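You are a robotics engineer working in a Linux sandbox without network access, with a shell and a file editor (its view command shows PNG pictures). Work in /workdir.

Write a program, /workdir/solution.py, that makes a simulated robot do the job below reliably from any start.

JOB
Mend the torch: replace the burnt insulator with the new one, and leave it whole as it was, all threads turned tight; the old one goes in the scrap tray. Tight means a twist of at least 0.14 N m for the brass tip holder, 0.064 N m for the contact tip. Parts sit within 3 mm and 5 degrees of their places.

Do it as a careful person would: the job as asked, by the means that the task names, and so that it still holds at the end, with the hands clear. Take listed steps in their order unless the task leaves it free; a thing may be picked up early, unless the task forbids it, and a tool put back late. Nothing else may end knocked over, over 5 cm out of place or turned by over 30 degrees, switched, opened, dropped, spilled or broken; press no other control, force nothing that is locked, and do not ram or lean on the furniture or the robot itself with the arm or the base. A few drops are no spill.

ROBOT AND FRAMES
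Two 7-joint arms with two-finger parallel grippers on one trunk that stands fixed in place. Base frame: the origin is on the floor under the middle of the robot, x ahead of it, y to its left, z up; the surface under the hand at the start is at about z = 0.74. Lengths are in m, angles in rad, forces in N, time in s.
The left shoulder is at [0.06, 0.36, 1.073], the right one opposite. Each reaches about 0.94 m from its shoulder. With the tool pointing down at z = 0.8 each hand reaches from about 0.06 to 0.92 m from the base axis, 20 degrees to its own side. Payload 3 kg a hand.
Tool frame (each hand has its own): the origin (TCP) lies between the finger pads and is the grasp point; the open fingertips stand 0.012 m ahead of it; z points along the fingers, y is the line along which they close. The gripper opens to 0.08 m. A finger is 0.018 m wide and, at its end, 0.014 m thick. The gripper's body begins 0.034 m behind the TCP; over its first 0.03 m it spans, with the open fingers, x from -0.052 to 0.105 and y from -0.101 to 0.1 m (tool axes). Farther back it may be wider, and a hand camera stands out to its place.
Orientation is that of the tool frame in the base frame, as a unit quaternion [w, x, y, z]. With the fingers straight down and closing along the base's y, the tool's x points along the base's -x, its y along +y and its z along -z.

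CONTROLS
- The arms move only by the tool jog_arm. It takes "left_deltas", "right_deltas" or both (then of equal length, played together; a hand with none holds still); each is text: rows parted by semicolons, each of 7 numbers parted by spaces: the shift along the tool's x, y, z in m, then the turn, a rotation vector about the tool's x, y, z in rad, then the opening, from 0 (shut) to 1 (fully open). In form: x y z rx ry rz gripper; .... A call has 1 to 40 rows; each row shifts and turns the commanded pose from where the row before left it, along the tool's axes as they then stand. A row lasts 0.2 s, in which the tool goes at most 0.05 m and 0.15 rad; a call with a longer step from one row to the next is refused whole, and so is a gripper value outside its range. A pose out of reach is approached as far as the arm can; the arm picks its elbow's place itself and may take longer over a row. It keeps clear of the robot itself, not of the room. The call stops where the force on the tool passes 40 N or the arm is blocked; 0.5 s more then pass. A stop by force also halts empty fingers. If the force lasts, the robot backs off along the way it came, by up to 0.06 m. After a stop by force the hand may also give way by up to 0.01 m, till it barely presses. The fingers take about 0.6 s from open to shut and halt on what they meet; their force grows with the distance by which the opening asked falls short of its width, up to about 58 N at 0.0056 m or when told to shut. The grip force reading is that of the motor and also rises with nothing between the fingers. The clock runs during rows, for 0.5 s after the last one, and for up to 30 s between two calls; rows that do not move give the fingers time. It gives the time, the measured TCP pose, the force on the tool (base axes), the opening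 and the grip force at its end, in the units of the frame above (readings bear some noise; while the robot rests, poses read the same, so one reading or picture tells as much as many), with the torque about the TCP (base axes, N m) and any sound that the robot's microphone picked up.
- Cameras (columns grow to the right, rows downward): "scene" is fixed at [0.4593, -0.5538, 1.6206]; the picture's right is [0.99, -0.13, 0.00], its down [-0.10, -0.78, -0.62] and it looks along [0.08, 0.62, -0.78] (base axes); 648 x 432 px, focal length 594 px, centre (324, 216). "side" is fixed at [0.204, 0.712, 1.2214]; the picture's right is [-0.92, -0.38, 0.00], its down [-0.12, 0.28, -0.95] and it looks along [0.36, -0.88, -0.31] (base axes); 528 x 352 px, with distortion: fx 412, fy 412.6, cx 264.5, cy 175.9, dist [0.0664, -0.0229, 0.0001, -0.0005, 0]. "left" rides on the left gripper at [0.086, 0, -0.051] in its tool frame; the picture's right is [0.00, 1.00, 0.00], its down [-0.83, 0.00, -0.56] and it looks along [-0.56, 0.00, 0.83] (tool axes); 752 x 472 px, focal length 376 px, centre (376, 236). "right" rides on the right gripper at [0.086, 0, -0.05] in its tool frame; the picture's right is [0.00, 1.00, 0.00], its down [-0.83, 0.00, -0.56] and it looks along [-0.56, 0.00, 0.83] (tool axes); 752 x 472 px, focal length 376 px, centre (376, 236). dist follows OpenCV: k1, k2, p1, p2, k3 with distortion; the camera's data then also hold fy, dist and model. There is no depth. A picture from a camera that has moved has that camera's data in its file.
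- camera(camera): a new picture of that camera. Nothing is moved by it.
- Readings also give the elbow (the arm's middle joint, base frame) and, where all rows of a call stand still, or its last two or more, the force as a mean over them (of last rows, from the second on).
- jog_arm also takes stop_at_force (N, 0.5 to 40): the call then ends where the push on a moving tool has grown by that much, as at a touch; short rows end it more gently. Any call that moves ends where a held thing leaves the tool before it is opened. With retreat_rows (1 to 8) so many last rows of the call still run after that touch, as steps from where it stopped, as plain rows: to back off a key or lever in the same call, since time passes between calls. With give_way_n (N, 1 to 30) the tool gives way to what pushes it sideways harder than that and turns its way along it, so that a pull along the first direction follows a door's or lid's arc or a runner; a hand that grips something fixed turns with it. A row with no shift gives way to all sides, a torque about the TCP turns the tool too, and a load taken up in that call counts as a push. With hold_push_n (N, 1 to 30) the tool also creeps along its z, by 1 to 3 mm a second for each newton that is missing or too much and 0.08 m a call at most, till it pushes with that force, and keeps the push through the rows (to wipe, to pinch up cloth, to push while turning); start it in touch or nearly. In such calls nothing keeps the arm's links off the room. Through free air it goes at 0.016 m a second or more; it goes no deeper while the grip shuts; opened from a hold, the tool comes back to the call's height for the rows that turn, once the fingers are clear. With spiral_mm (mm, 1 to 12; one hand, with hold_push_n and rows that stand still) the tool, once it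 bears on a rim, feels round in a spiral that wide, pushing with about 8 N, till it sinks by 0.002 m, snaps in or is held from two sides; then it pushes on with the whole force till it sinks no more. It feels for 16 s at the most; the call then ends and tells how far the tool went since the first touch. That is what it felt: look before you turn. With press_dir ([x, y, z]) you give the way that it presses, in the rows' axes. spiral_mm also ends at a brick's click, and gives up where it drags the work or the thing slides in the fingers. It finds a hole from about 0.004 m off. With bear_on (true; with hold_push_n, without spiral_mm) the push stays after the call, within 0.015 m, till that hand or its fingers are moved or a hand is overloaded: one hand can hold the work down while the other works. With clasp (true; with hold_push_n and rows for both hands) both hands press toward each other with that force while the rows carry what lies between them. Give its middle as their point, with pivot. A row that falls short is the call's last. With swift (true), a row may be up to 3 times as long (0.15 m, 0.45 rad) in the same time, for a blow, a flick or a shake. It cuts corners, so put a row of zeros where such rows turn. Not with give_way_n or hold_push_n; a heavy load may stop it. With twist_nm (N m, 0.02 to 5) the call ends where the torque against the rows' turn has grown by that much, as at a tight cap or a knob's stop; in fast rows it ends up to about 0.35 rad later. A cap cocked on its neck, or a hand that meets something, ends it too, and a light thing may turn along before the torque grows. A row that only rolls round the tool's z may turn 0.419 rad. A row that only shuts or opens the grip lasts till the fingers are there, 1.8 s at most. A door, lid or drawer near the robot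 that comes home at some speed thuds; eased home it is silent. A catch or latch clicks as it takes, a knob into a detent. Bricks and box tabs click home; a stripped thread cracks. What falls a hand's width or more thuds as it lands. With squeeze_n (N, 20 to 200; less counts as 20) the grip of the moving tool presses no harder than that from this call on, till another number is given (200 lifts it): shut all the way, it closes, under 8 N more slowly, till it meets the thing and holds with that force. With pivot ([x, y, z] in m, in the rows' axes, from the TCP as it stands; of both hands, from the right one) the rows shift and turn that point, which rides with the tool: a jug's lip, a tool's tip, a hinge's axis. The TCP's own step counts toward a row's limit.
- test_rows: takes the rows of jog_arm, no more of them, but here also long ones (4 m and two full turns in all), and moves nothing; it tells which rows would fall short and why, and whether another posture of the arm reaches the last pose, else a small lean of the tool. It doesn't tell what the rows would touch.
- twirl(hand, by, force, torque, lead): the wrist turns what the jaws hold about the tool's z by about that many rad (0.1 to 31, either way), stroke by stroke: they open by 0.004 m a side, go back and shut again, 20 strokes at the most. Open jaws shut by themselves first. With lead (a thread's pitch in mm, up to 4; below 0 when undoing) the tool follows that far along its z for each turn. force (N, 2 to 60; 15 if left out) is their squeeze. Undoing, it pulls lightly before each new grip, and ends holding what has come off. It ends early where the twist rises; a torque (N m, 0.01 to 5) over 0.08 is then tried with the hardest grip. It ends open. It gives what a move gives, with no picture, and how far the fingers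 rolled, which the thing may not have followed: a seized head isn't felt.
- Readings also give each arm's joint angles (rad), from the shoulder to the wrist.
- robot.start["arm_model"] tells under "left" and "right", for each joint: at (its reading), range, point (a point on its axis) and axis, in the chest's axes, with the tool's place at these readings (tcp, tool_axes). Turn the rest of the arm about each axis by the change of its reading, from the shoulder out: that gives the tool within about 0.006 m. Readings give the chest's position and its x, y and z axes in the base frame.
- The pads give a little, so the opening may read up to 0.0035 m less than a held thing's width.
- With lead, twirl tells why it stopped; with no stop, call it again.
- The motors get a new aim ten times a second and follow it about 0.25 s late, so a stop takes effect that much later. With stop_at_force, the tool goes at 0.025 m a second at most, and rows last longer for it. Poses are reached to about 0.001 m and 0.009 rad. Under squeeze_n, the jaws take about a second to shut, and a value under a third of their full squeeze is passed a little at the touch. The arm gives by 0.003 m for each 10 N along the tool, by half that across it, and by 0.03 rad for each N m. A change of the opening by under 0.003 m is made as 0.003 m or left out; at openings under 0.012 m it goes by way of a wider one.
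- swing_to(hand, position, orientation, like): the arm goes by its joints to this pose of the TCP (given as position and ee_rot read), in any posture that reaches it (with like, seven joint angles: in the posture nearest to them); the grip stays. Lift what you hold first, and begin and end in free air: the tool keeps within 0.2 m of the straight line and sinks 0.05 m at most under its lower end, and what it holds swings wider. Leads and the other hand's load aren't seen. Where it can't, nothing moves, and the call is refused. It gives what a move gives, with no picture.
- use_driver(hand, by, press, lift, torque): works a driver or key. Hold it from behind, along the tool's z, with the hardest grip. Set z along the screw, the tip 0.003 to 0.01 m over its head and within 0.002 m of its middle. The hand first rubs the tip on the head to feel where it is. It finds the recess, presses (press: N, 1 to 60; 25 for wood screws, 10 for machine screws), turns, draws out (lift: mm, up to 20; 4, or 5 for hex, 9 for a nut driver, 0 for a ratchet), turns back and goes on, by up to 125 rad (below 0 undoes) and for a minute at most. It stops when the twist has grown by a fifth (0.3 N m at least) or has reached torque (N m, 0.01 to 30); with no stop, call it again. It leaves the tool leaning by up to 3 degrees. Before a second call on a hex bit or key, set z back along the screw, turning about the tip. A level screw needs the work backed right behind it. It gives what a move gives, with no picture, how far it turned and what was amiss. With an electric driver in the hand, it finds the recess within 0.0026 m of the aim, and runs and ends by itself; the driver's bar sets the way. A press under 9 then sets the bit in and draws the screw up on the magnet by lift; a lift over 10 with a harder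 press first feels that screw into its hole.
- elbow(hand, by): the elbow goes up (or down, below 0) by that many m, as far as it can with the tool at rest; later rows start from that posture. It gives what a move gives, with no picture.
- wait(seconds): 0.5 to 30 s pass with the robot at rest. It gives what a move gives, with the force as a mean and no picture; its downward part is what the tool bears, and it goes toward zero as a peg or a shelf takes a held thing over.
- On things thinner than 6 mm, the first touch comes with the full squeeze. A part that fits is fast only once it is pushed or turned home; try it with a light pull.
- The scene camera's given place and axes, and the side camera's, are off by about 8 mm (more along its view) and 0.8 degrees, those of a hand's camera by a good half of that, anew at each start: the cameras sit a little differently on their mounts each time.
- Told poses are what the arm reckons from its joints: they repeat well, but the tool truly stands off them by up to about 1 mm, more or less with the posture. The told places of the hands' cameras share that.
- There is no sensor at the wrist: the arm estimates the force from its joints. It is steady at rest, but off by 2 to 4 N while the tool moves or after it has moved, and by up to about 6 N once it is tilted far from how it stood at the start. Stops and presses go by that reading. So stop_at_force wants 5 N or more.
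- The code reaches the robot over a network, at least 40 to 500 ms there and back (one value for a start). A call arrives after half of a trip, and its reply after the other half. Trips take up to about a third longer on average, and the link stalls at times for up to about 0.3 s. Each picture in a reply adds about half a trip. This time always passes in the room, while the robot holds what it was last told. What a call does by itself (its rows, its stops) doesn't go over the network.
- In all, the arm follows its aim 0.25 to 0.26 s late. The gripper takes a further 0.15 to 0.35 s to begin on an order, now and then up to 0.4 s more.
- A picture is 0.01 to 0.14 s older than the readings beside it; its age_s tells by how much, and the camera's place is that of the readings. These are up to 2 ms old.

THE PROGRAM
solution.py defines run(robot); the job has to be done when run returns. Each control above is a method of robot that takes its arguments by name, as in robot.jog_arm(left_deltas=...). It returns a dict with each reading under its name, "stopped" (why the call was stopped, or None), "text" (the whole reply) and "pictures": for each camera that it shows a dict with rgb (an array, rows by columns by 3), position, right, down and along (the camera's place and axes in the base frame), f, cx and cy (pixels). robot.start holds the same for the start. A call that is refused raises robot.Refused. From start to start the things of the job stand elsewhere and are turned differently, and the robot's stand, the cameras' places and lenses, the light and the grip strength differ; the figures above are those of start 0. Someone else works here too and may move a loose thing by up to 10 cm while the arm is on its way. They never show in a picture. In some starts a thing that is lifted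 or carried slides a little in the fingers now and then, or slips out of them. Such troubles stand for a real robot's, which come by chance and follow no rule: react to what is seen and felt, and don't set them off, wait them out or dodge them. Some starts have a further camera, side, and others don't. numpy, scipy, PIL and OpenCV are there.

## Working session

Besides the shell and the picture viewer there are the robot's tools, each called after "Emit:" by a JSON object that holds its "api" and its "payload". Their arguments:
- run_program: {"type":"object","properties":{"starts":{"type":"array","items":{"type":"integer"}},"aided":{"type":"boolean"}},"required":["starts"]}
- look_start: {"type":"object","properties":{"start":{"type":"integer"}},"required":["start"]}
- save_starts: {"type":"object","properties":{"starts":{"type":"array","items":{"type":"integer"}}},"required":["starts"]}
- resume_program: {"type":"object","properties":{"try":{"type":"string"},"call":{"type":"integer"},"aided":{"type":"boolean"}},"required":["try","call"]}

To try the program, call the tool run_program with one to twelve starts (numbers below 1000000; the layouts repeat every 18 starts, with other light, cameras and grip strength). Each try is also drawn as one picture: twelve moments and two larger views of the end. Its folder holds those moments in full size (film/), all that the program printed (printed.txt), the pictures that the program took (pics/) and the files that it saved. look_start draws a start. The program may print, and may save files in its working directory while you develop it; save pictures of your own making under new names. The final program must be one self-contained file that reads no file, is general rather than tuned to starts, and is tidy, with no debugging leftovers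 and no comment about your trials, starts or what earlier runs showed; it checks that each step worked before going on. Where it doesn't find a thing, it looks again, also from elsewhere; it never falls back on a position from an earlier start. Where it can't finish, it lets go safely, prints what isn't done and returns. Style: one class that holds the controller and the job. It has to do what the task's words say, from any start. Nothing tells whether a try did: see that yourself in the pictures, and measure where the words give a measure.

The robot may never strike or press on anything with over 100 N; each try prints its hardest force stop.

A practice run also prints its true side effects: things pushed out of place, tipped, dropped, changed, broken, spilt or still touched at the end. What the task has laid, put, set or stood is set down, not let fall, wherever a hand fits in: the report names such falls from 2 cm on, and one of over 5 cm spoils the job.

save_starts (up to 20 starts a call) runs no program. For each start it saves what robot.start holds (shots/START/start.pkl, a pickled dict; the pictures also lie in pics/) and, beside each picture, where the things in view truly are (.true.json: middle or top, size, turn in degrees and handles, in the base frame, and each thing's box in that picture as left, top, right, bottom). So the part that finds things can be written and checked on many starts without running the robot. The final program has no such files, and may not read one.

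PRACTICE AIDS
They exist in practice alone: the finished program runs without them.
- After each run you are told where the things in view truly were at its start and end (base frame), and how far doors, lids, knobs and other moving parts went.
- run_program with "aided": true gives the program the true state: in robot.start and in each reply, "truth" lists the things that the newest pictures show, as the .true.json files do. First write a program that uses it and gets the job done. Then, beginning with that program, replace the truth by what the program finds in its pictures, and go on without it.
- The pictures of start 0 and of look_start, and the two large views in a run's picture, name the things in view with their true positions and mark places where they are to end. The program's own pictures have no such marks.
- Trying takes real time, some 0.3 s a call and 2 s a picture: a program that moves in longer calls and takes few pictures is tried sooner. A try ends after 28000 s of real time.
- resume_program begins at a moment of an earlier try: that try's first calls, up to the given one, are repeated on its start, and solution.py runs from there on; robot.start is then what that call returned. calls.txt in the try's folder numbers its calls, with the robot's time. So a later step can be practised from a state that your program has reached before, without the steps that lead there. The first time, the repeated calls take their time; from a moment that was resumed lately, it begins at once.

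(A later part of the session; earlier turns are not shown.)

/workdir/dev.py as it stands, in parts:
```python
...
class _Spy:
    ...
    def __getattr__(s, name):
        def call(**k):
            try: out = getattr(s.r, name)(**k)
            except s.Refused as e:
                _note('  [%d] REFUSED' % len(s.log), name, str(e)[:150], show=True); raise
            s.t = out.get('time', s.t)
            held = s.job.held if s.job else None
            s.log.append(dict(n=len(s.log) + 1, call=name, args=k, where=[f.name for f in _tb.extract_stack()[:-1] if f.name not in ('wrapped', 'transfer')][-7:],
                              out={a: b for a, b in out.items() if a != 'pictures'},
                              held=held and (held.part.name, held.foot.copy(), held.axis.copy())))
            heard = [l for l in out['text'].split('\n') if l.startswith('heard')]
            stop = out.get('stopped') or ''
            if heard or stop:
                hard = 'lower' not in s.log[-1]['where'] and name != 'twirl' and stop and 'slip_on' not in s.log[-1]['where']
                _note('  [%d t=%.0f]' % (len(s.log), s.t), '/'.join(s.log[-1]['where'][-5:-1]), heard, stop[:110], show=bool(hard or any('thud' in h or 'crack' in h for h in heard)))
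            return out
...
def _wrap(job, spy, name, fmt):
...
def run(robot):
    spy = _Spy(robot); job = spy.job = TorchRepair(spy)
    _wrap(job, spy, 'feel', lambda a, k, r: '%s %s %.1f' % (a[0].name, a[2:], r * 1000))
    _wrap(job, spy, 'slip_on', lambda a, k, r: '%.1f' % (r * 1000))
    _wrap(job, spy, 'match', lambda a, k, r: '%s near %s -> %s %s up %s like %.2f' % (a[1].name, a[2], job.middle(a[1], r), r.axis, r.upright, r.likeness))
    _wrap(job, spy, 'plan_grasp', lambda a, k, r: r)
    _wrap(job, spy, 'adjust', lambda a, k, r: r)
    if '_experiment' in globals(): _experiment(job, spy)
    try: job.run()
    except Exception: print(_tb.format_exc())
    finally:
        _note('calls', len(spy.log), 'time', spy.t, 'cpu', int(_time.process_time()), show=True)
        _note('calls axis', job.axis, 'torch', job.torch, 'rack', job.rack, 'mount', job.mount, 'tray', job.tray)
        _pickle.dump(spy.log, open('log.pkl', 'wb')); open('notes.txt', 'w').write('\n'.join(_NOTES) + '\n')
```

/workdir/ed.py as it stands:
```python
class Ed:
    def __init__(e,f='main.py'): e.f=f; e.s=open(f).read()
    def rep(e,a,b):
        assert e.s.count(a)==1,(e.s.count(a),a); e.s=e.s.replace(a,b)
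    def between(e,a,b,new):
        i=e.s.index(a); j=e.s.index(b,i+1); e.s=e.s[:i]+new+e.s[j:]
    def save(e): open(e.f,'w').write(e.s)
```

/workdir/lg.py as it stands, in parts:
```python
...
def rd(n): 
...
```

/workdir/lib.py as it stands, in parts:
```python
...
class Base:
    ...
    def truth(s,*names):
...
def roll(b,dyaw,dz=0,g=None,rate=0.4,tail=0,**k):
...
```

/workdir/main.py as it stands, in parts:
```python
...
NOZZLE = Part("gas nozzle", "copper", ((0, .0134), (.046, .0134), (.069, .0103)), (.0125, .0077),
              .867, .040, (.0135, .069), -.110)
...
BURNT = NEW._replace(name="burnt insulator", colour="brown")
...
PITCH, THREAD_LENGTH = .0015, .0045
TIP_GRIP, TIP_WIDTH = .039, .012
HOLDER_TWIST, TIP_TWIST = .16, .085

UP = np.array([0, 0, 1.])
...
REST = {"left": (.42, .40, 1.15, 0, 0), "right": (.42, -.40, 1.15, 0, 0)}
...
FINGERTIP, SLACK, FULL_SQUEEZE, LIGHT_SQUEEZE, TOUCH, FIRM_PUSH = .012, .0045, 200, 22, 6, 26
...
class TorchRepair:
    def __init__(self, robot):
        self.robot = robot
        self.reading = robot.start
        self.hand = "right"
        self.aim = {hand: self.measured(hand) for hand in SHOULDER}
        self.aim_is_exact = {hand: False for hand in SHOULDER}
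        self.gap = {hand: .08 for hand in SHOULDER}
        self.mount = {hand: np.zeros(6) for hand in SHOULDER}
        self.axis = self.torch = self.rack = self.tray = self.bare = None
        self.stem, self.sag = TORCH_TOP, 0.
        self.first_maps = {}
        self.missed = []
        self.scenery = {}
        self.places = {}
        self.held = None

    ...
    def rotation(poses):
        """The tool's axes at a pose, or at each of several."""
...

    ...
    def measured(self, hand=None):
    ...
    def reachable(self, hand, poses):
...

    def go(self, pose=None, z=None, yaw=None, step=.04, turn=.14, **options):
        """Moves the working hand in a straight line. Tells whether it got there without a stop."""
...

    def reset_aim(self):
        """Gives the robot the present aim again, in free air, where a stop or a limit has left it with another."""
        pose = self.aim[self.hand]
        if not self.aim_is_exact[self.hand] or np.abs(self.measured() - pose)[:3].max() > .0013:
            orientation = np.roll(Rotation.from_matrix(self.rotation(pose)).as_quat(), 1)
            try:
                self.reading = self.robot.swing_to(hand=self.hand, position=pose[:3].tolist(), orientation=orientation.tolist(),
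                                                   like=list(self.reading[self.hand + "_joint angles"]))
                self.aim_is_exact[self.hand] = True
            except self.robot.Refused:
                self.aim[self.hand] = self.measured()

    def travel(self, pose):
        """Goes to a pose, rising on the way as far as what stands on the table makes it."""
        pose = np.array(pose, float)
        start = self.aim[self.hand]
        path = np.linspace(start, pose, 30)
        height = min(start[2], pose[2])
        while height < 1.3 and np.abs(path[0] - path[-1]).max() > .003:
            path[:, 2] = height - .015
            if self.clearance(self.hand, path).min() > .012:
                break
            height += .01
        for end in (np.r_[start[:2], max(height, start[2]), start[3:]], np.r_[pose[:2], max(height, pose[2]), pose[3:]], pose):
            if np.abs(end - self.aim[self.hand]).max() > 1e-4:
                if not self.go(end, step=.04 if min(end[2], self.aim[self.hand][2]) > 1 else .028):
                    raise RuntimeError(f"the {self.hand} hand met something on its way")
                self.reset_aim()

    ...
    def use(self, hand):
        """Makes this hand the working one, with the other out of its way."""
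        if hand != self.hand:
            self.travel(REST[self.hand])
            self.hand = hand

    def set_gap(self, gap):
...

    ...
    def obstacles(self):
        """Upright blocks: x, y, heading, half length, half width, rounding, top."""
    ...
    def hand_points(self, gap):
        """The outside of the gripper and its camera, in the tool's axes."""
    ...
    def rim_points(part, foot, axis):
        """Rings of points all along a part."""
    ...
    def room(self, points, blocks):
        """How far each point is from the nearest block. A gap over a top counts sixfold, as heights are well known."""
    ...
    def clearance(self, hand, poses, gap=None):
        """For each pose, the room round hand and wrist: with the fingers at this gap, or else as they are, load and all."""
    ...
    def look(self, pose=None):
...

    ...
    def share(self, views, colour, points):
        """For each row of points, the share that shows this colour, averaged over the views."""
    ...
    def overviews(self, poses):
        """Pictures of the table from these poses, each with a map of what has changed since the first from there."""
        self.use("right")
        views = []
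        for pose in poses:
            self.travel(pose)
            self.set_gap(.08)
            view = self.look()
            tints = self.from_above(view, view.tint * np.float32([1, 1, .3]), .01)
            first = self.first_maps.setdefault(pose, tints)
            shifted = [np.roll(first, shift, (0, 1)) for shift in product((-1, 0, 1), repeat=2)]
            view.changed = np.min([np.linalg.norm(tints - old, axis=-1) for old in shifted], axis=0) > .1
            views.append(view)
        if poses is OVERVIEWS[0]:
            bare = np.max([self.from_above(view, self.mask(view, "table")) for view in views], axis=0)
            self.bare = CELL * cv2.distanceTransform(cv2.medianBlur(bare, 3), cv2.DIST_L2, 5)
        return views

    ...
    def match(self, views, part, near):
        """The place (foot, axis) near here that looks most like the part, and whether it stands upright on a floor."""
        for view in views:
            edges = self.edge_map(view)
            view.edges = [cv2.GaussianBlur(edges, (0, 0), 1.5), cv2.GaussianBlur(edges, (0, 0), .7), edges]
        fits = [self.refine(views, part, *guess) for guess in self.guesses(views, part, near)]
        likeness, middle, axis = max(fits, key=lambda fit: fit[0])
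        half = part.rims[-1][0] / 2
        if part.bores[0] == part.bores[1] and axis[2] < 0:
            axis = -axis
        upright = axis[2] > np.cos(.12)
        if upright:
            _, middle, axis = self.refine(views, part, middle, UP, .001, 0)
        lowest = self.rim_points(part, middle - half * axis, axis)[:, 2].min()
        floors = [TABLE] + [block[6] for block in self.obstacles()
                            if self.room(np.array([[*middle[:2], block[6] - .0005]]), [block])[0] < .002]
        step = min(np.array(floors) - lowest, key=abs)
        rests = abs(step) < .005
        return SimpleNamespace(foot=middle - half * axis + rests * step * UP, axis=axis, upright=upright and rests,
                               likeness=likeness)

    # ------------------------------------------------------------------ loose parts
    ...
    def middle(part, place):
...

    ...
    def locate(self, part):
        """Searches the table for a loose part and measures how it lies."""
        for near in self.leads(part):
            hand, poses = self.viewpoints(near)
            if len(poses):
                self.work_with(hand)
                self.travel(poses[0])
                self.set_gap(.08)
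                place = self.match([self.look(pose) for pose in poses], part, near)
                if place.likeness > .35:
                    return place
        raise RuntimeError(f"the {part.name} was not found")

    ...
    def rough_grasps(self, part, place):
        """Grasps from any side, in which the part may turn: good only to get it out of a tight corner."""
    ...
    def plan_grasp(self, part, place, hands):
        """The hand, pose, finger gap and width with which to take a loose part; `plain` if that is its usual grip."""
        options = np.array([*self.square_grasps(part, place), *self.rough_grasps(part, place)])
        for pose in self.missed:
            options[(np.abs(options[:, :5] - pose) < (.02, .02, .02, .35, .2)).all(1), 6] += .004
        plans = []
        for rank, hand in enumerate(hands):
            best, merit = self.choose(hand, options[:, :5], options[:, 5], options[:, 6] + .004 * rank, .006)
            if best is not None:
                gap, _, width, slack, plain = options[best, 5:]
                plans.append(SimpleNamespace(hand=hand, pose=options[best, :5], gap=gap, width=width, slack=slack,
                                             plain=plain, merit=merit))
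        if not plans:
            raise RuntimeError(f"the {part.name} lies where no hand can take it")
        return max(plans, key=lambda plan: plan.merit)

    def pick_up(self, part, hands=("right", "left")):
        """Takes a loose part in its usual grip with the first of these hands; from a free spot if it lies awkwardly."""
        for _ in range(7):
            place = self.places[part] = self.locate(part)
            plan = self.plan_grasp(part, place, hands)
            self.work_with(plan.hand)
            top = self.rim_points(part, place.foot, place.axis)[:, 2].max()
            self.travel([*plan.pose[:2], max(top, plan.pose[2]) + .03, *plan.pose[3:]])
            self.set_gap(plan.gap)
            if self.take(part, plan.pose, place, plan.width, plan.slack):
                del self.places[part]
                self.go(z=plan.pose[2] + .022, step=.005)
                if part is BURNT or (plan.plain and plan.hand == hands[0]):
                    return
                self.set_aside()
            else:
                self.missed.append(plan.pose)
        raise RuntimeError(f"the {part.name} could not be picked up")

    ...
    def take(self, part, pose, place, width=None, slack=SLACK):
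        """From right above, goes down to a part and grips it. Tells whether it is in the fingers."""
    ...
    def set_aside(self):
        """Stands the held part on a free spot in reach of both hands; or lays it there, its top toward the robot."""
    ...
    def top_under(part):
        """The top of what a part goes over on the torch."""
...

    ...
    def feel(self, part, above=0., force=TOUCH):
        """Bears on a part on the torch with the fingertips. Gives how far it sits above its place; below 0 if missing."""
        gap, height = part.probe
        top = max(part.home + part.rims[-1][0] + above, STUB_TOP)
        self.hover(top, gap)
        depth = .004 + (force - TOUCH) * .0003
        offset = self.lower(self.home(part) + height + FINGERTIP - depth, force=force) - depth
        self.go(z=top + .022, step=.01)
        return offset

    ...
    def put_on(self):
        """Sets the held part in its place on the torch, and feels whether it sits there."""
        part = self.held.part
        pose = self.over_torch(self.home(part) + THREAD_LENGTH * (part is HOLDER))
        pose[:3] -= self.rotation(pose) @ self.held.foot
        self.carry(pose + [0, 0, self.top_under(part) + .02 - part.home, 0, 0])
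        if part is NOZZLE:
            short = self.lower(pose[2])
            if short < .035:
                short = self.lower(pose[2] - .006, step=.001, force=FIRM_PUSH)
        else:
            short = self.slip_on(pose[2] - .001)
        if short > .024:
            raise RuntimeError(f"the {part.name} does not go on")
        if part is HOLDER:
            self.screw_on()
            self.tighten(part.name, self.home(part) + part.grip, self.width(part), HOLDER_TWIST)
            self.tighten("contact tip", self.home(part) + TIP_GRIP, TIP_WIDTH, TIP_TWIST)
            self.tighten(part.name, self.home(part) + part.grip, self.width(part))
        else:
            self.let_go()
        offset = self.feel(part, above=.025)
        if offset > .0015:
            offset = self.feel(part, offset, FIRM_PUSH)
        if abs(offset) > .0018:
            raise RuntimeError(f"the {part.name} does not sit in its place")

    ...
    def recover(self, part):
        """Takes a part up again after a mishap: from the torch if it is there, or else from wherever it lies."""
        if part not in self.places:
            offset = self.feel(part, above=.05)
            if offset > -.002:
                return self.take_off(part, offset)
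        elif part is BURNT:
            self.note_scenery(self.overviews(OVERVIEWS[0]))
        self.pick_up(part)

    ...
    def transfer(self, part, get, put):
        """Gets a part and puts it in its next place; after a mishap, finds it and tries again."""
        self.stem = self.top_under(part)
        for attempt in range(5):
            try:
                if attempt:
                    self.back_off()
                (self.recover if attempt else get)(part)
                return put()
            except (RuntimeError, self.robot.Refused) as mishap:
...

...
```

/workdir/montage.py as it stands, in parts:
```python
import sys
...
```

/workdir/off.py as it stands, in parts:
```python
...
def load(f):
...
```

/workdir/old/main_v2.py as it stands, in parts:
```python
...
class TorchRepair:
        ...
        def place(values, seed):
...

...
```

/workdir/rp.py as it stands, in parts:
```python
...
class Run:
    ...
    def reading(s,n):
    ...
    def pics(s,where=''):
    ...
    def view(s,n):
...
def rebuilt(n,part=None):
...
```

```bash
cd /workdir && cat > t16.py <<'E'
import lg,sys,numpy as np
np.set_printoptions(suppress=True,precision=2,linewidth=200)
d,L=lg.rd(sys.argv[1]); a,b=int(sys.argv[2]),int(sys.argv[3]); last=None
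for e in L:
    o=e['out']
    if a<=e['n']<=b and 'time' in o:
        q=np.array(o['right_joint angles'])
        if last is None or np.abs(q-last).max()>.1: print(e['n'],e['call'][:4],'/'.join(e['where'][-5:-2]).ljust(36),np.array(o['right_position']),q,np.array(o['right_elbow'])); last=q
E
python3 t16.py 21.11 1 34; echo; python3 t16.py 21.11 130 200
cat > t17.py <<'E'
import lg,sys,glob,numpy as np,pickle
np.set_printoptions(suppress=True,precision=2,linewidth=200)
for d in sorted(glob.glob('runs/01[6-9]_*')+glob.glob('runs/02*_*')):
    try: L=pickle.load(open(d+'/log.pkl','rb'))
    except Exception: continue
    s=[];last=None
    for e in L:
        o=e['out']
        if 'feel' in e['where'] and 'lower' in e['where']:
            q=np.array(o['right_joint angles'])[:3]
            if last is None or np.abs(q-last).max()>.25: s.append('%d%s'%(e['n'],q)); last=q
    print(d[5:],*s)
E
python3 t17.py
```

```text
1 jog_ overviews/use/travel                 [ 0.5  -0.29  1.16] [ 0.08 -0.38  0.08  2.23  0.03  1.28  0.14] [ 0.02 -0.36  1.4 ]
3 jog_ survey/overviews/travel              [0.45 0.   1.15] [ 0.27 -0.11  0.45  1.98  0.04  1.26  0.71] [ 0.09 -0.31  1.39]
6 jog_ survey/overviews/travel              [0.68 0.04 1.1 ] [0.36 0.9  0.33 0.64 0.02 1.74 1.19] [ 0.33 -0.23  1.21]
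8 jog_ survey/overviews/travel              [ 0.7  -0.25  1.1 ] [-0.16  0.35  0.46  1.55 -0.36  1.34 -1.23] [ 0.24 -0.35  1.34]
10 jog_ survey/overviews/travel              [ 0.62 -0.2   1.1 ] [-0.3   0.1   0.6   1.89 -0.06  1.17 -2.29] [ 0.17 -0.35  1.38]
12 jog_ survey/overviews/travel              [ 0.5  -0.4   1.15] [-0.69 -0.43  0.52  2.25  0.22  1.28 -0.28] [ 0.04 -0.29  1.39]
14 jog_ survey/look/travel                   [ 0.75 -0.19  0.99] [-0.25  0.67  0.65  1.46 -0.42  1.16  1.13] [ 0.31 -0.37  1.28]
16 jog_ survey/look/travel                   [ 0.75 -0.19  0.98] [-0.39  0.76  0.87  1.45 -0.6   1.21 -0.09] [ 0.32 -0.4   1.27]
18 jog_ survey/look/travel                   [ 0.75 -0.19  0.99] [-0.48  0.86  1.03  1.44 -0.75  1.27 -1.22] [ 0.33 -0.42  1.25]
20 jog_ survey/look/travel                   [ 0.75 -0.19  0.98] [-0.55  0.97  1.19  1.42 -0.91  1.35 -2.36] [ 0.34 -0.44  1.23]
22 jog_ survey/look/travel                   [ 0.74 -0.43  0.97] [-0.98  0.93  1.21  1.58 -0.9   1.28 -2.63] [ 0.28 -0.54  1.24]
25 jog_ survey/look/travel                   [ 0.74 -0.43  0.95] [-0.87  0.8   0.99  1.61 -0.72  1.14 -1.2 ] [ 0.28 -0.51  1.26]
27 jog_ survey/look/travel                   [ 0.74 -0.43  0.95] [-0.72  0.67  0.76  1.63 -0.51  1.05  0.29] [ 0.28 -0.48  1.28]
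30 jog_ feel/hover/travel                    [ 0.74 -0.2   0.97] [-0.49  0.83  0.99  1.5  -0.73  1.2  -0.72] [ 0.33 -0.42  1.25]

130 jog_ recover/feel/hover                   [ 0.65 -0.24  0.97] [-0.66  0.43  0.93  1.98 -0.43  0.94 -0.85] [ 0.24 -0.42  1.34]
131 jog_ feel/hover/travel                    [ 0.74 -0.2   0.97] [-0.37  0.72  0.79  1.52 -0.54  1.13 -0.81] [ 0.32 -0.4   1.27]
136 jog_ recover/feel/lower                   [ 0.74 -0.2   0.88] [-0.32  0.83  0.7   1.56 -0.61  0.98 -0.77] [ 0.34 -0.4   1.24]
138 jog_ leads/overviews/travel               [ 0.45 -0.    1.15] [-0.27 -0.18  0.95  1.98  0.15  1.27  0.63] [ 0.07 -0.29  1.39]
141 jog_ leads/overviews/travel               [0.68 0.04 1.1 ] [ 0.23  0.96  0.73  0.65 -0.29  1.75  1.28] [ 0.33 -0.24  1.2 ]
143 jog_ leads/overviews/travel               [ 0.7  -0.25  1.1 ] [-0.6   0.54  1.06  1.54 -0.66  1.44 -1.06] [ 0.26 -0.41  1.32]
145 jog_ leads/overviews/travel               [ 0.62 -0.2   1.1 ] [-1.02  0.53  1.52  1.86 -0.55  1.29 -1.94] [ 0.22 -0.46  1.34]
147 jog_ leads/overviews/travel               [ 0.5  -0.4   1.15] [-2.28  0.56  2.35  2.24 -0.4   1.33  0.25] [ 0.03 -0.49  1.37]
149 jog_ pick_up/locate/travel                [ 0.65 -0.24  0.84] [-2.28 -0.65  2.46  1.98  0.6   0.72 -1.08] [ 0.26 -0.21  1.29]
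152 jog_ locate/look/travel                   [ 0.66 -0.24  0.88] [-2.27 -0.57  2.44  1.97  0.51  0.79 -2.83] [ 0.24 -0.22  1.3 ]
156 jog_ recover/pick_up/travel               [ 0.65 -0.23  0.89] [-1.97 -0.73  2.12  1.97  0.8   0.91 -1.27] [ 0.22 -0.17  1.28]
157 jog_ recover/pick_up/travel               [ 0.65 -0.23  0.79] [-2.1  -0.9   2.29  1.93  0.97  0.79 -1.37] [ 0.26 -0.15  1.23]
163 jog_ set_down/carry/travel                [ 0.74 -0.31  0.82] [-2.39 -0.99  2.31  1.6   0.86  0.96 -1.69] [ 0.32 -0.2   1.2 ]
170 jog_ run/take_off/hover                   [ 0.74 -0.31  0.97] [-2.31 -0.77  2.15  1.59  0.69  1.16 -1.61] [ 0.28 -0.22  1.27]
171 jog_ take_off/hover/travel                [ 0.74 -0.2   0.97] [-2.19 -0.81  2.17  1.51  0.7   1.19 -1.47] [ 0.27 -0.19  1.25]
176 jog_ take_off/take/lower                  [ 0.74 -0.2   0.86] [-2.23 -0.95  2.26  1.54  0.81  1.04 -1.52] [ 0.29 -0.17  1.21]
180 jog_ scrap/carry/travel                   [ 0.74 -0.2   0.94] [-2.19 -0.86  2.18  1.53  0.75  1.15 -1.5 ] [ 0.27 -0.18  1.24]
181 jog_ scrap/carry/travel                   [ 0.68 -0.11  0.94] [-1.97 -0.78  2.16  1.68  0.72  1.09 -1.36] [ 0.22 -0.15  1.27]
182 jog_ scrap/carry/travel                   [ 0.68 -0.11  0.82] [-2.05 -0.96  2.29  1.67  0.87  0.93 -1.44] [ 0.25 -0.13  1.21]
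183 jog_ scrap/carry/travel                   [0.65 0.05 0.82] [-1.89 -1.13  2.23  1.4   0.95  1.08 -0.24] [ 0.22 -0.09  1.16]
187 jog_ recover/feel/hover                   [0.65 0.05 0.97] [-1.83 -0.95  2.07  1.38  0.83  1.29 -0.19] [ 0.2  -0.11  1.23]
188 jog_ feel/hover/travel                    [ 0.74 -0.2   0.97] [-2.2  -0.81  2.18  1.5   0.7   1.2  -1.47] [ 0.27 -0.19  1.25]
193 jog_ recover/feel/lower                   [ 0.74 -0.2   0.87] [-2.22 -0.95  2.23  1.53  0.82  1.08 -1.52] [ 0.28 -0.17  1.22]
195 jog_ leads/overviews/travel               [ 0.45 -0.    1.15] [-0.9  -0.76  1.27  1.93  0.72  1.5   0.21] [-0.   -0.15  1.32]
198 jog_ leads/overviews/travel               [0.68 0.04 1.1 ] [-2.33 -1.06  2.07  0.58  1.14  1.93  0.96] [ 0.32 -0.2   1.19]
016_start1
016_start10
016_start3
016_start4
017_start1
017_start13
017_start14
017_start15
017_start16
017_start2
017_start3
017_start4
017_start5
017_start6
017_start7
017_start8
018_start18
018_start19
018_start20
018_start21
018_start23
018_start24
018_start25
018_start26
018_start28
018_start31
018_start32
018_start34
019_start10
019_start17 192[-2.07 -0.89  2.34]
019_start4 190[-0.55  0.47  0.84] 319[-0.01  0.19  0.31]
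019_start9 612[0.25 0.58 0.09]
020_start0 91[-0.55  0.56  1.09] 202[-1.82 -0.62  2.23] 257[-1.53 -1.08  1.81] 317[-1.54 -0.78  1.85]
020_start10 49[-0.58  0.62  1.04] 87[-2.01 -0.5   2.29] 657[-1.73 -1.07  1.88]
020_start11 102[-0.41  0.86  0.84] 293[-2.23 -0.94  2.24]
020_start12 49[-0.24  0.85  0.95] 142[-1.92 -0.95  2.06] 194[-1.83 -1.26  1.82] 602[-1.92 -0.94  2.06]
020_start2 45[-0.37  0.86  0.95] 219[-2.22 -0.95  2.29]
020_start3 49[-0.62  0.68  1.1 ] 99[-1.89 -0.59  2.13] 343[-1.82 -0.87  2.04]
020_start7 143[-0.44  0.53  0.83] 201[-1.86 -0.58  2.22] 420[-1.5  -1.08  1.63] 479[ 0.81  0.24 -0.44]
020_start9 90[-0.52  0.81  1.06] 143[-2.04 -0.83  2.2 ]
021_start1 34[-0.64  0.66  1.21] 132[-0.39  0.57  0.89] 184[-1.74 -0.7   2.14] 236[-1.5  -1.27  1.71] 346[-1.53 -1.02  1.81] 426[-1.62 -0.62  1.97]
021_start10 34[-0.61  0.65  1.09] 89[-1.79 -0.71  1.99] 132[-1.67 -1.04  1.73]
021_start11 34[-0.48  0.85  0.97] 136[-0.32  0.83  0.7 ] 193[-2.22 -0.95  2.23] 270[-2.08 -1.18  1.94]
021_start13 34[-0.53  0.76  1.13] 147[-2.01 -0.66  2.35] 389[-1.8  -0.73  2.06]
021_start5 35[-0.98  0.72  1.38] 180[-0.42  0.42  0.7 ]
021_start6 34[-0.73  0.6   1.11] 174[-0.43  0.57  0.73] 232[-2.09 -0.61  2.32] 358[-1.87 -0.61  2.03]
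021_start8 34[-0.64  0.69  1.13] 178[-1.94 -0.72  2.21] 306[-1.74 -0.96  1.9 ] 389[-1.81 -0.69  2.02]
021_start9 34[-0.55  0.84  1.12] 148[-2.06 -0.81  2.23] 274[-1.89 -1.12  1.93] 521[-1.96 -0.83  2.05]
```

```bash
cd /workdir && cat > t18.py <<'E'
import re,glob,sys,numpy as np,main,lg
from rp import *
P={p.name:p for p in vars(main).values() if isinstance(p,main.Part)}
rows=[]
for d in sorted(glob.glob('runs/02[01]_*')+glob.glob('runs/019_*')):
    n=d.split('/')[1]; run='%d.%s'%(int(n[:3]),n.split('start')[1])
    try: txt=open(d+'/notes.txt').read()
    except Exception: txt=open(d+'/printed.txt').read()
    try: r=Run(run)
    except Exception as e: print(run,'skip',e); continue
    for m in re.finditer(r'\[(\d+)\] match (.*?) near \[(.*?)\] -> \[(.*?)\] \[(.*?)\] up (\w+) like ([\d.]+)',txt):
        k=int(m.group(1)); part=P[m.group(2)]; mid=np.array(m.group(4).split(),float); ax=np.array(m.group(5).split(),float); like=float(m.group(7))
        if like<.28: continue
        ks=[x for x in r.pics() if x<=k][-2:]; vs=[r.view(x) for x in ks]; j=r.job
        t=[v.truth.get(lg.N[part.name][0]) for v in vs]; t=[x for x in t if x]
        err=np.linalg.norm(np.array(t[0]['centre'])[:2]-mid[:2]) if t else 9
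        pts=j.rim_points(part,mid-ax*part.rims[-1][0]/2,ax); pts=mid+(pts-mid)*.8
        col=j.share(vs,part.colour,pts); tab=j.share(vs,'table',pts); pap=j.share(vs,'paper',pts)
        rows.append((part.name,err<.014,like,col,tab,pap,pts[:,2].min(),run,k))
for name in P:
    for ok in (True,False):
        rs=[r for r in rows if r[0]==name and r[1]==ok]
        if rs: print(name,ok,len(rs),' '.join('%.2f/%.2f'%(r[2],r[3]) for r in sorted(rs,key=lambda r:r[3]*(1 if ok else -1))[:14]))
import pickle; pickle.dump(rows,open('t18.pkl','wb'))
E
python3 t18.py
```

```text
gas nozzle True 20 0.54/0.74 0.50/0.79 0.50/0.79 0.71/0.79 0.31/0.79 0.39/0.80 0.70/0.82 0.70/0.83 0.71/0.83 0.70/0.84 0.47/0.84 0.58/0.85 0.43/0.87 0.72/0.87
gas nozzle False 28 0.28/0.34 0.31/0.31 0.33/0.30 0.29/0.24 0.28/0.22 0.30/0.21 0.29/0.18 0.33/0.16 0.31/0.15 0.31/0.13 0.31/0.12 0.31/0.11 0.31/0.10 0.28/0.08
tip holder True 29 0.29/0.51 0.45/0.63 0.45/0.63 0.46/0.63 0.47/0.63 0.46/0.63 0.44/0.63 0.45/0.63 0.46/0.64 0.47/0.64 0.46/0.64 0.46/0.64 0.45/0.64 0.46/0.65
diffuser False 12 0.68/0.93 0.63/0.80 0.74/0.76 0.67/0.74 0.62/0.69 0.77/0.68 0.78/0.68 0.73/0.67 0.72/0.60 0.76/0.59 0.73/0.56 0.74/0.38
nozzle ring True 13 0.54/0.35 0.67/0.41 0.59/0.42 0.62/0.43 0.58/0.44 0.57/0.44 0.59/0.45 0.48/0.48 0.69/0.49 0.63/0.50 0.63/0.52 0.66/0.53 0.70/0.62
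new insulator True 93 0.61/0.77 0.63/0.79 0.52/0.80 0.62/0.82 0.59/0.84 0.58/0.84 0.58/0.85 0.58/0.85 0.57/0.85 0.57/0.85 0.59/0.85 0.57/0.85 0.45/0.85 0.56/0.85
new insulator False 42 0.33/0.01 0.38/0.00 0.32/0.00 0.36/0.00 0.34/0.00 0.36/0.00 0.31/0.00 0.35/0.00 0.37/0.00 0.37/0.00 0.28/0.00 0.36/0.00 0.37/0.00 0.37/0.00
burnt insulator True 12 0.45/0.58 0.43/0.58 0.49/0.64 0.41/0.65 0.56/0.66 0.60/0.67 0.64/0.69 0.56/0.73 0.56/0.75 0.59/0.75 0.65/0.75 0.60/0.79
burnt insulator False 26 0.35/0.03 0.41/0.02 0.48/0.02 0.33/0.02 0.35/0.02 0.47/0.02 0.45/0.02 0.38/0.01 0.41/0.01 0.38/0.01 0.35/0.01 0.49/0.01 0.38/0.00 0.33/0.00
```

```bash
cd /workdir && cp main.py old/main_v4.py && cat > e1.py <<'E'
from ed import Ed
e=Ed()
e.between('    def reset_aim(self):','    def travel(self, pose):','''    def reset_aim(self, posture=None):
        """Gives the robot the present aim again, in free air, where a stop or a limit has left it with another."""
        pose = self.aim[self.hand]
        if posture or not self.aim_is_exact[self.hand] or np.abs(self.measured() - pose)[:3].max() > .0013:
            orientation = np.roll(Rotation.from_matrix(self.rotation(pose)).as_quat(), 1)
            try:
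                self.reading = self.robot.swing_to(
                    hand=self.hand, position=pose[:3].tolist(), orientation=orientation.tolist(),
                    like=posture or list(self.reading[self.hand + "_joint angles"]))
                self.aim_is_exact[self.hand] = True
            except self.robot.Refused:
                self.aim[self.hand] = self.measured()

    def unwind(self, pose):
        """Goes to a high pose and brings the elbow back to its usual place, as the arm's errors vary with that."""
        self.travel(pose)
        joints = self.hand + "_joint angles"
        self.reset_aim([*self.robot.start[joints][:6], self.reading[joints][6]])

''')
e.rep('''            self.travel(REST[self.hand])
            self.hand = hand''','''            self.unwind(REST[self.hand])
            self.hand = hand''')
e.rep('''        for pose in poses:
            self.travel(pose)
            self.set_gap(.08)
            view = self.look()''','''        for pose in poses:
            self.unwind(pose)
            self.set_gap(.08)
            view = self.look()''')
e.rep('''        """The place (foot, axis) near here that looks most like the part, and whether it stands upright on a floor."""''',
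'''        """The place (foot, axis) near here that looks most like the part, and whether it stands upright; or None."""''')
e.rep('''        lowest = self.rim_points(part, middle - half * axis, axis)[:, 2].min()
''','''        points = self.rim_points(part, middle - half * axis, axis)
        if likeness < .35 or self.share(views, part.colour, middle + .8 * (points - middle)) < .15:
            return None
''')
e.rep('''        step = min(np.array(floors) - lowest, key=abs)
        rests = abs(step) < .005
        return SimpleNamespace(foot=middle - half * axis + rests * step * UP, axis=axis, upright=upright and rests,
                               likeness=likeness)
''','''        step = min(np.array(floors) - points[:, 2].min(), key=abs)
        rests = abs(step) < .005
        return SimpleNamespace(foot=middle - half * axis + rests * step * UP, axis=axis, upright=upright and rests)
''')
e.rep('''                if place.likeness > .35:
''','''                if place:
''')
e.rep('''        depth = .004 + (force - TOUCH) * .0003''','''        depth = .007 + (force - TOUCH) * .0003''')
e.rep('''        if abs(offset) > .0018:''','''        if not MISSING < offset < .0025:''')
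e.rep('''            if offset > -.002:''','''            if offset > MISSING:''')
e.rep('''Gives how far it sits above its place; below 0 if missing."""''','''Gives how far it sits above its place."""''')
e.rep('''TIP_GRIP, TIP_WIDTH = .039, .012
''','''TIP_GRIP, TIP_WIDTH = .039, .012
MISSING = -.0045  # Fingers that feel for a part and get this far below its place have not met it.
''')
e.rep('''            if self.take(part, plan.pose, place, plan.width, plan.slack):
                del self.places[part]
                self.go(z=plan.pose[2] + .022, step=.005)
                if part is BURNT or (plan.plain and plan.hand == hands[0]):
                    return
                self.set_aside()
            else:
                self.missed.append(plan.pose)
''','''            self.tried.append(plan.pose)
            if self.take(part, plan.pose, place, plan.width, plan.slack):
                del self.places[part]
                self.go(z=plan.pose[2] + .022, step=.005)
                if part is BURNT or (plan.plain and plan.hand == hands[0]):
                    return
                self.set_aside()
                self.tried.clear()
''')
e.rep("self.missed = []","self.tried = []")
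e.rep("for pose in self.missed:","for pose in self.tried:")
e.rep('''        self.stem = self.top_under(part)
''','''        self.stem, self.tried = self.top_under(part), []
''')
e.save()
d=Ed('dev.py')
d.rep("""'%s near %s -> %s %s up %s like %.2f' % (a[1].name, a[2], job.middle(a[1], r), r.axis, r.upright, r.likeness))""","""'%s near %s -> %s' % (a[1].name, a[2], r and '%s %s up %s' % (job.middle(a[1], r), r.axis, r.upright)))""")
d.rep("""_wrap(job, spy, 'plan_grasp', lambda a, k, r: r)""","""_wrap(job, spy, 'plan_grasp', lambda a, k, r: '%s %s gap %.3f w %.3f slack %.3f plain %d merit %.4f' % (r.hand, r.pose, r.gap, r.width, r.slack, r.plain, r.merit))""")
d.rep("heard, stop[:110]","heard, stop[:90].replace('the force on the tool changed by as much as was asked','touch').split('; the comm')[0]")
d.save()
E
python3 e1.py && cat t12.py | head -40
```

```text
from rp import *
from main import *
import time
U=TorchRepair.unit
for run,part,mid,axis in (('20.9',BURNT,(.6793,.0557,.7516),(.52,.793,-.316)),('20.10',HOLDER,(.491,-.0559,.7488),(.1535,.9857,-.0697)),
   ('20.10',HOLDER,(.608,-.37,.7488),(0,1,-.0697)),('20.10',NOZZLE,(.602,-.37,.7534),(0,1,0)),('20.10',DIFFUSER,(.64,-.22,.7504),(1,0,0)),('20.10',NOZZLE,(.64,-.22,.7534),(1,0,0)),('20.10',RING,(.68,-.185,.7535),(0,0,1))):
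    r,j=rebuilt(run); j.stem=j.top_under(part); axis=U(np.array(axis,float))
    pl=SimpleNamespace(foot=np.array(mid)-axis*part.rims[-1][0]/2,axis=axis,upright=axis[2]>.99)
    t=time.time()
    try: print(part.name,j.plan_grasp(part,pl,['right','left']),round(time.time()-t,1))
    except RuntimeError as e: print(e,time.time()-t)
```

```bash
cd /workdir && cat > t19.py <<'E'
from rp import *
from main import *
U=TorchRepair.unit
r,j=rebuilt('21.10'); part=NOZZLE; j.stem=j.top_under(part)
for mid,axis in (((.6619,-.2211,.7534),(.9997,.0258,0)),((.6605,-.2223,.7538),(.9725,-.2326,.01))):
    axis=U(np.array(axis,float)); pl=SimpleNamespace(foot=np.array(mid)-axis*part.rims[-1][0]/2,axis=axis,upright=False)
    o=np.array(list(j.rough_grasps(part,pl))); o=o[(np.abs(o[:,3]-1.55)<.35)&j.reachable('right',o[:,:5])]
    rooms=np.array([j.clearance('right',x[None,:5],x[5])[0] for x in o])
    for k in np.argsort(-rooms)[:5]: print(o[k],rooms[k])
    x=o[np.argmax(rooms)]; P=x[:3]+j.hand_points(x[5])@j.rotation(x[:5]).T
    for b in j.obstacles():
        rm=j.room(P,[b]); 
        if rm.min()<.006: print('   ',np.array(b),rm.min(),j.hand_points(x[5])[rm.argmin()])
E
python3 t19.py
```

```text
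[ 0.6615 -0.2218  0.7641  1.4    -0.45    0.078   0.0206  0.0723  0.0653  0.    ] 0.014112877226181932
[ 0.6609 -0.2253  0.7624  1.4    -0.45    0.078   0.0194  0.0723  0.0653  0.    ] 0.0130578317070911
[ 0.6617 -0.2218  0.7641  1.5    -0.45    0.078   0.0206  0.071   0.064   0.    ] 0.012629618126124925
[ 0.6619 -0.2205  0.7614  1.6    -0.45    0.075   0.0175  0.0691  0.0621  0.    ] 0.00983945399152869
[ 0.6618 -0.2205  0.7614  1.5    -0.45    0.078   0.0175  0.071   0.064   0.    ] 0.009718573760178654
[ 0.6603 -0.223   0.7645  1.4    -0.45    0.078   0.0206  0.0704  0.0634  0.    ] 0.015371777386940011
[ 0.6593 -0.2265  0.7628  1.3    -0.45    0.075   0.0194  0.0698  0.0628  0.    ] 0.01225056535076452
[ 0.6597 -0.2266  0.7628  1.4    -0.45    0.078   0.0194  0.0704  0.0634  0.    ] 0.011821605361227588
[ 0.6602 -0.223   0.7645  1.5    -0.45    0.078   0.0206  0.0719  0.0649  0.    ] 0.01179800877336512
[ 0.6603 -0.2217  0.7618  1.5    -0.45    0.078   0.0175  0.0719  0.0649  0.    ] 0.011314774290962327
```

```bash
cd /workdir && cat > e2.py <<'E'
from ed import Ed
e=Ed()
e.rep('''            place = self.places[part] = self.locate(part)
            plan = self.plan_grasp(part, place, hands)
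''','''            place = self.locate(part)
            plan = self.plan_grasp(part, place, hands)
            self.places[part] = place
''')
e.rep("((.012, 0), (.007, .002), (.004, .005))","((.012, 0), (.007, .004), (.004, .009))")
e.rep('''            gap = np.ceil(width / .003 + 1.7) * .003
''','''            gap = np.ceil(width / .003 + 1.7) * .003
            cost = .011 + .003 * abs(lean) + .1 * part.rims[-1][0] * np.sin(2 * np.arccos(min(abs(place.axis @ axes[:, 1]), 1)))
''')
e.rep("yield *position, yaw, lean, gap, .008 + depth + .003 * abs(lean) + .3 * abs(aside), width, width - .007, False",
      "yield *position, yaw, lean, gap, cost + depth + .3 * abs(aside), width, width - .007, False")
e.rep('''    def set_gap(self, gap):
        if abs(gap - self.gap[self.hand]) > 1e-4:
            self.gap[self.hand] = gap
''','''    def set_gap(self, gap):
        if abs(gap - self.gap[self.hand]) > 1e-4:
            self.gap[self.hand] = min(gap, .08)
''')
e.rep("self.set_gap(min(.08, gap + .008))","self.set_gap(gap + .008)")
e.save()
E
python3 e2.py && python3 t12.py | cut -c1-250 && cat main.py dev.py > solution.py
```

```text
burnt insulator namespace(hand='right', pose=array([0.6791, 0.0515, 0.7586, 1.8   , 0.    ]), gap=np.float64(0.039), width=np.float64(0.0310310281505864), slack=np.float64(0.0240310281505864), plain=np.float64(0.0), merit=np.float64(-0.01589693129959
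tip holder namespace(hand='right', pose=array([ 0.491 , -0.0559,  0.7558,  1.4163,  0.    ]), gap=np.float64(0.029), width=np.float64(0.0168), slack=np.float64(0.0045), plain=np.float64(0.0), merit=np.float64(-0.004672835512601314)) 5.4
tip holder namespace(hand='right', pose=array([ 0.604 , -0.3702,  0.7558, -0.    ,  0.    ]), gap=np.float64(0.057), width=np.float64(0.051766569022610065), slack=np.float64(0.044766569022610066), plain=np.float64(0.0), merit=np.float64(-0.0168345779
gas nozzle namespace(hand='right', pose=array([ 0.602 , -0.37  ,  0.7604, -0.    ,  0.    ]), gap=np.float64(0.075), width=np.float64(0.06900000000000031), slack=np.float64(0.06200000000000031), plain=np.float64(0.0), merit=np.float64(-0.012887956086
diffuser namespace(hand='right', pose=array([ 0.6401, -0.224 ,  0.7574,  1.6   ,  0.    ]), gap=np.float64(0.024), width=np.float64(0.018599553485029587), slack=np.float64(0.011599553485029588), plain=np.float64(0.0), merit=np.float64(-0.016816293619
gas nozzle namespace(hand='right', pose=array([ 0.604 , -0.22  ,  0.7597,  0.    , -0.45  ]), gap=np.float64(0.039), width=np.float64(0.0268), slack=np.float64(0.0045), plain=np.float64(0.0), merit=np.float64(-0.010177918835165237)) 5.7
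nozzle ring namespace(hand='right', pose=array([ 0.6792, -0.1879,  0.7648,  1.3   , -0.45  ]), gap=np.float64(0.04), width=np.float64(0.0276), slack=np.float64(0.0045), plain=np.float64(0.0), merit=np.float64(-0.0030578097390911193)) 3.9
```

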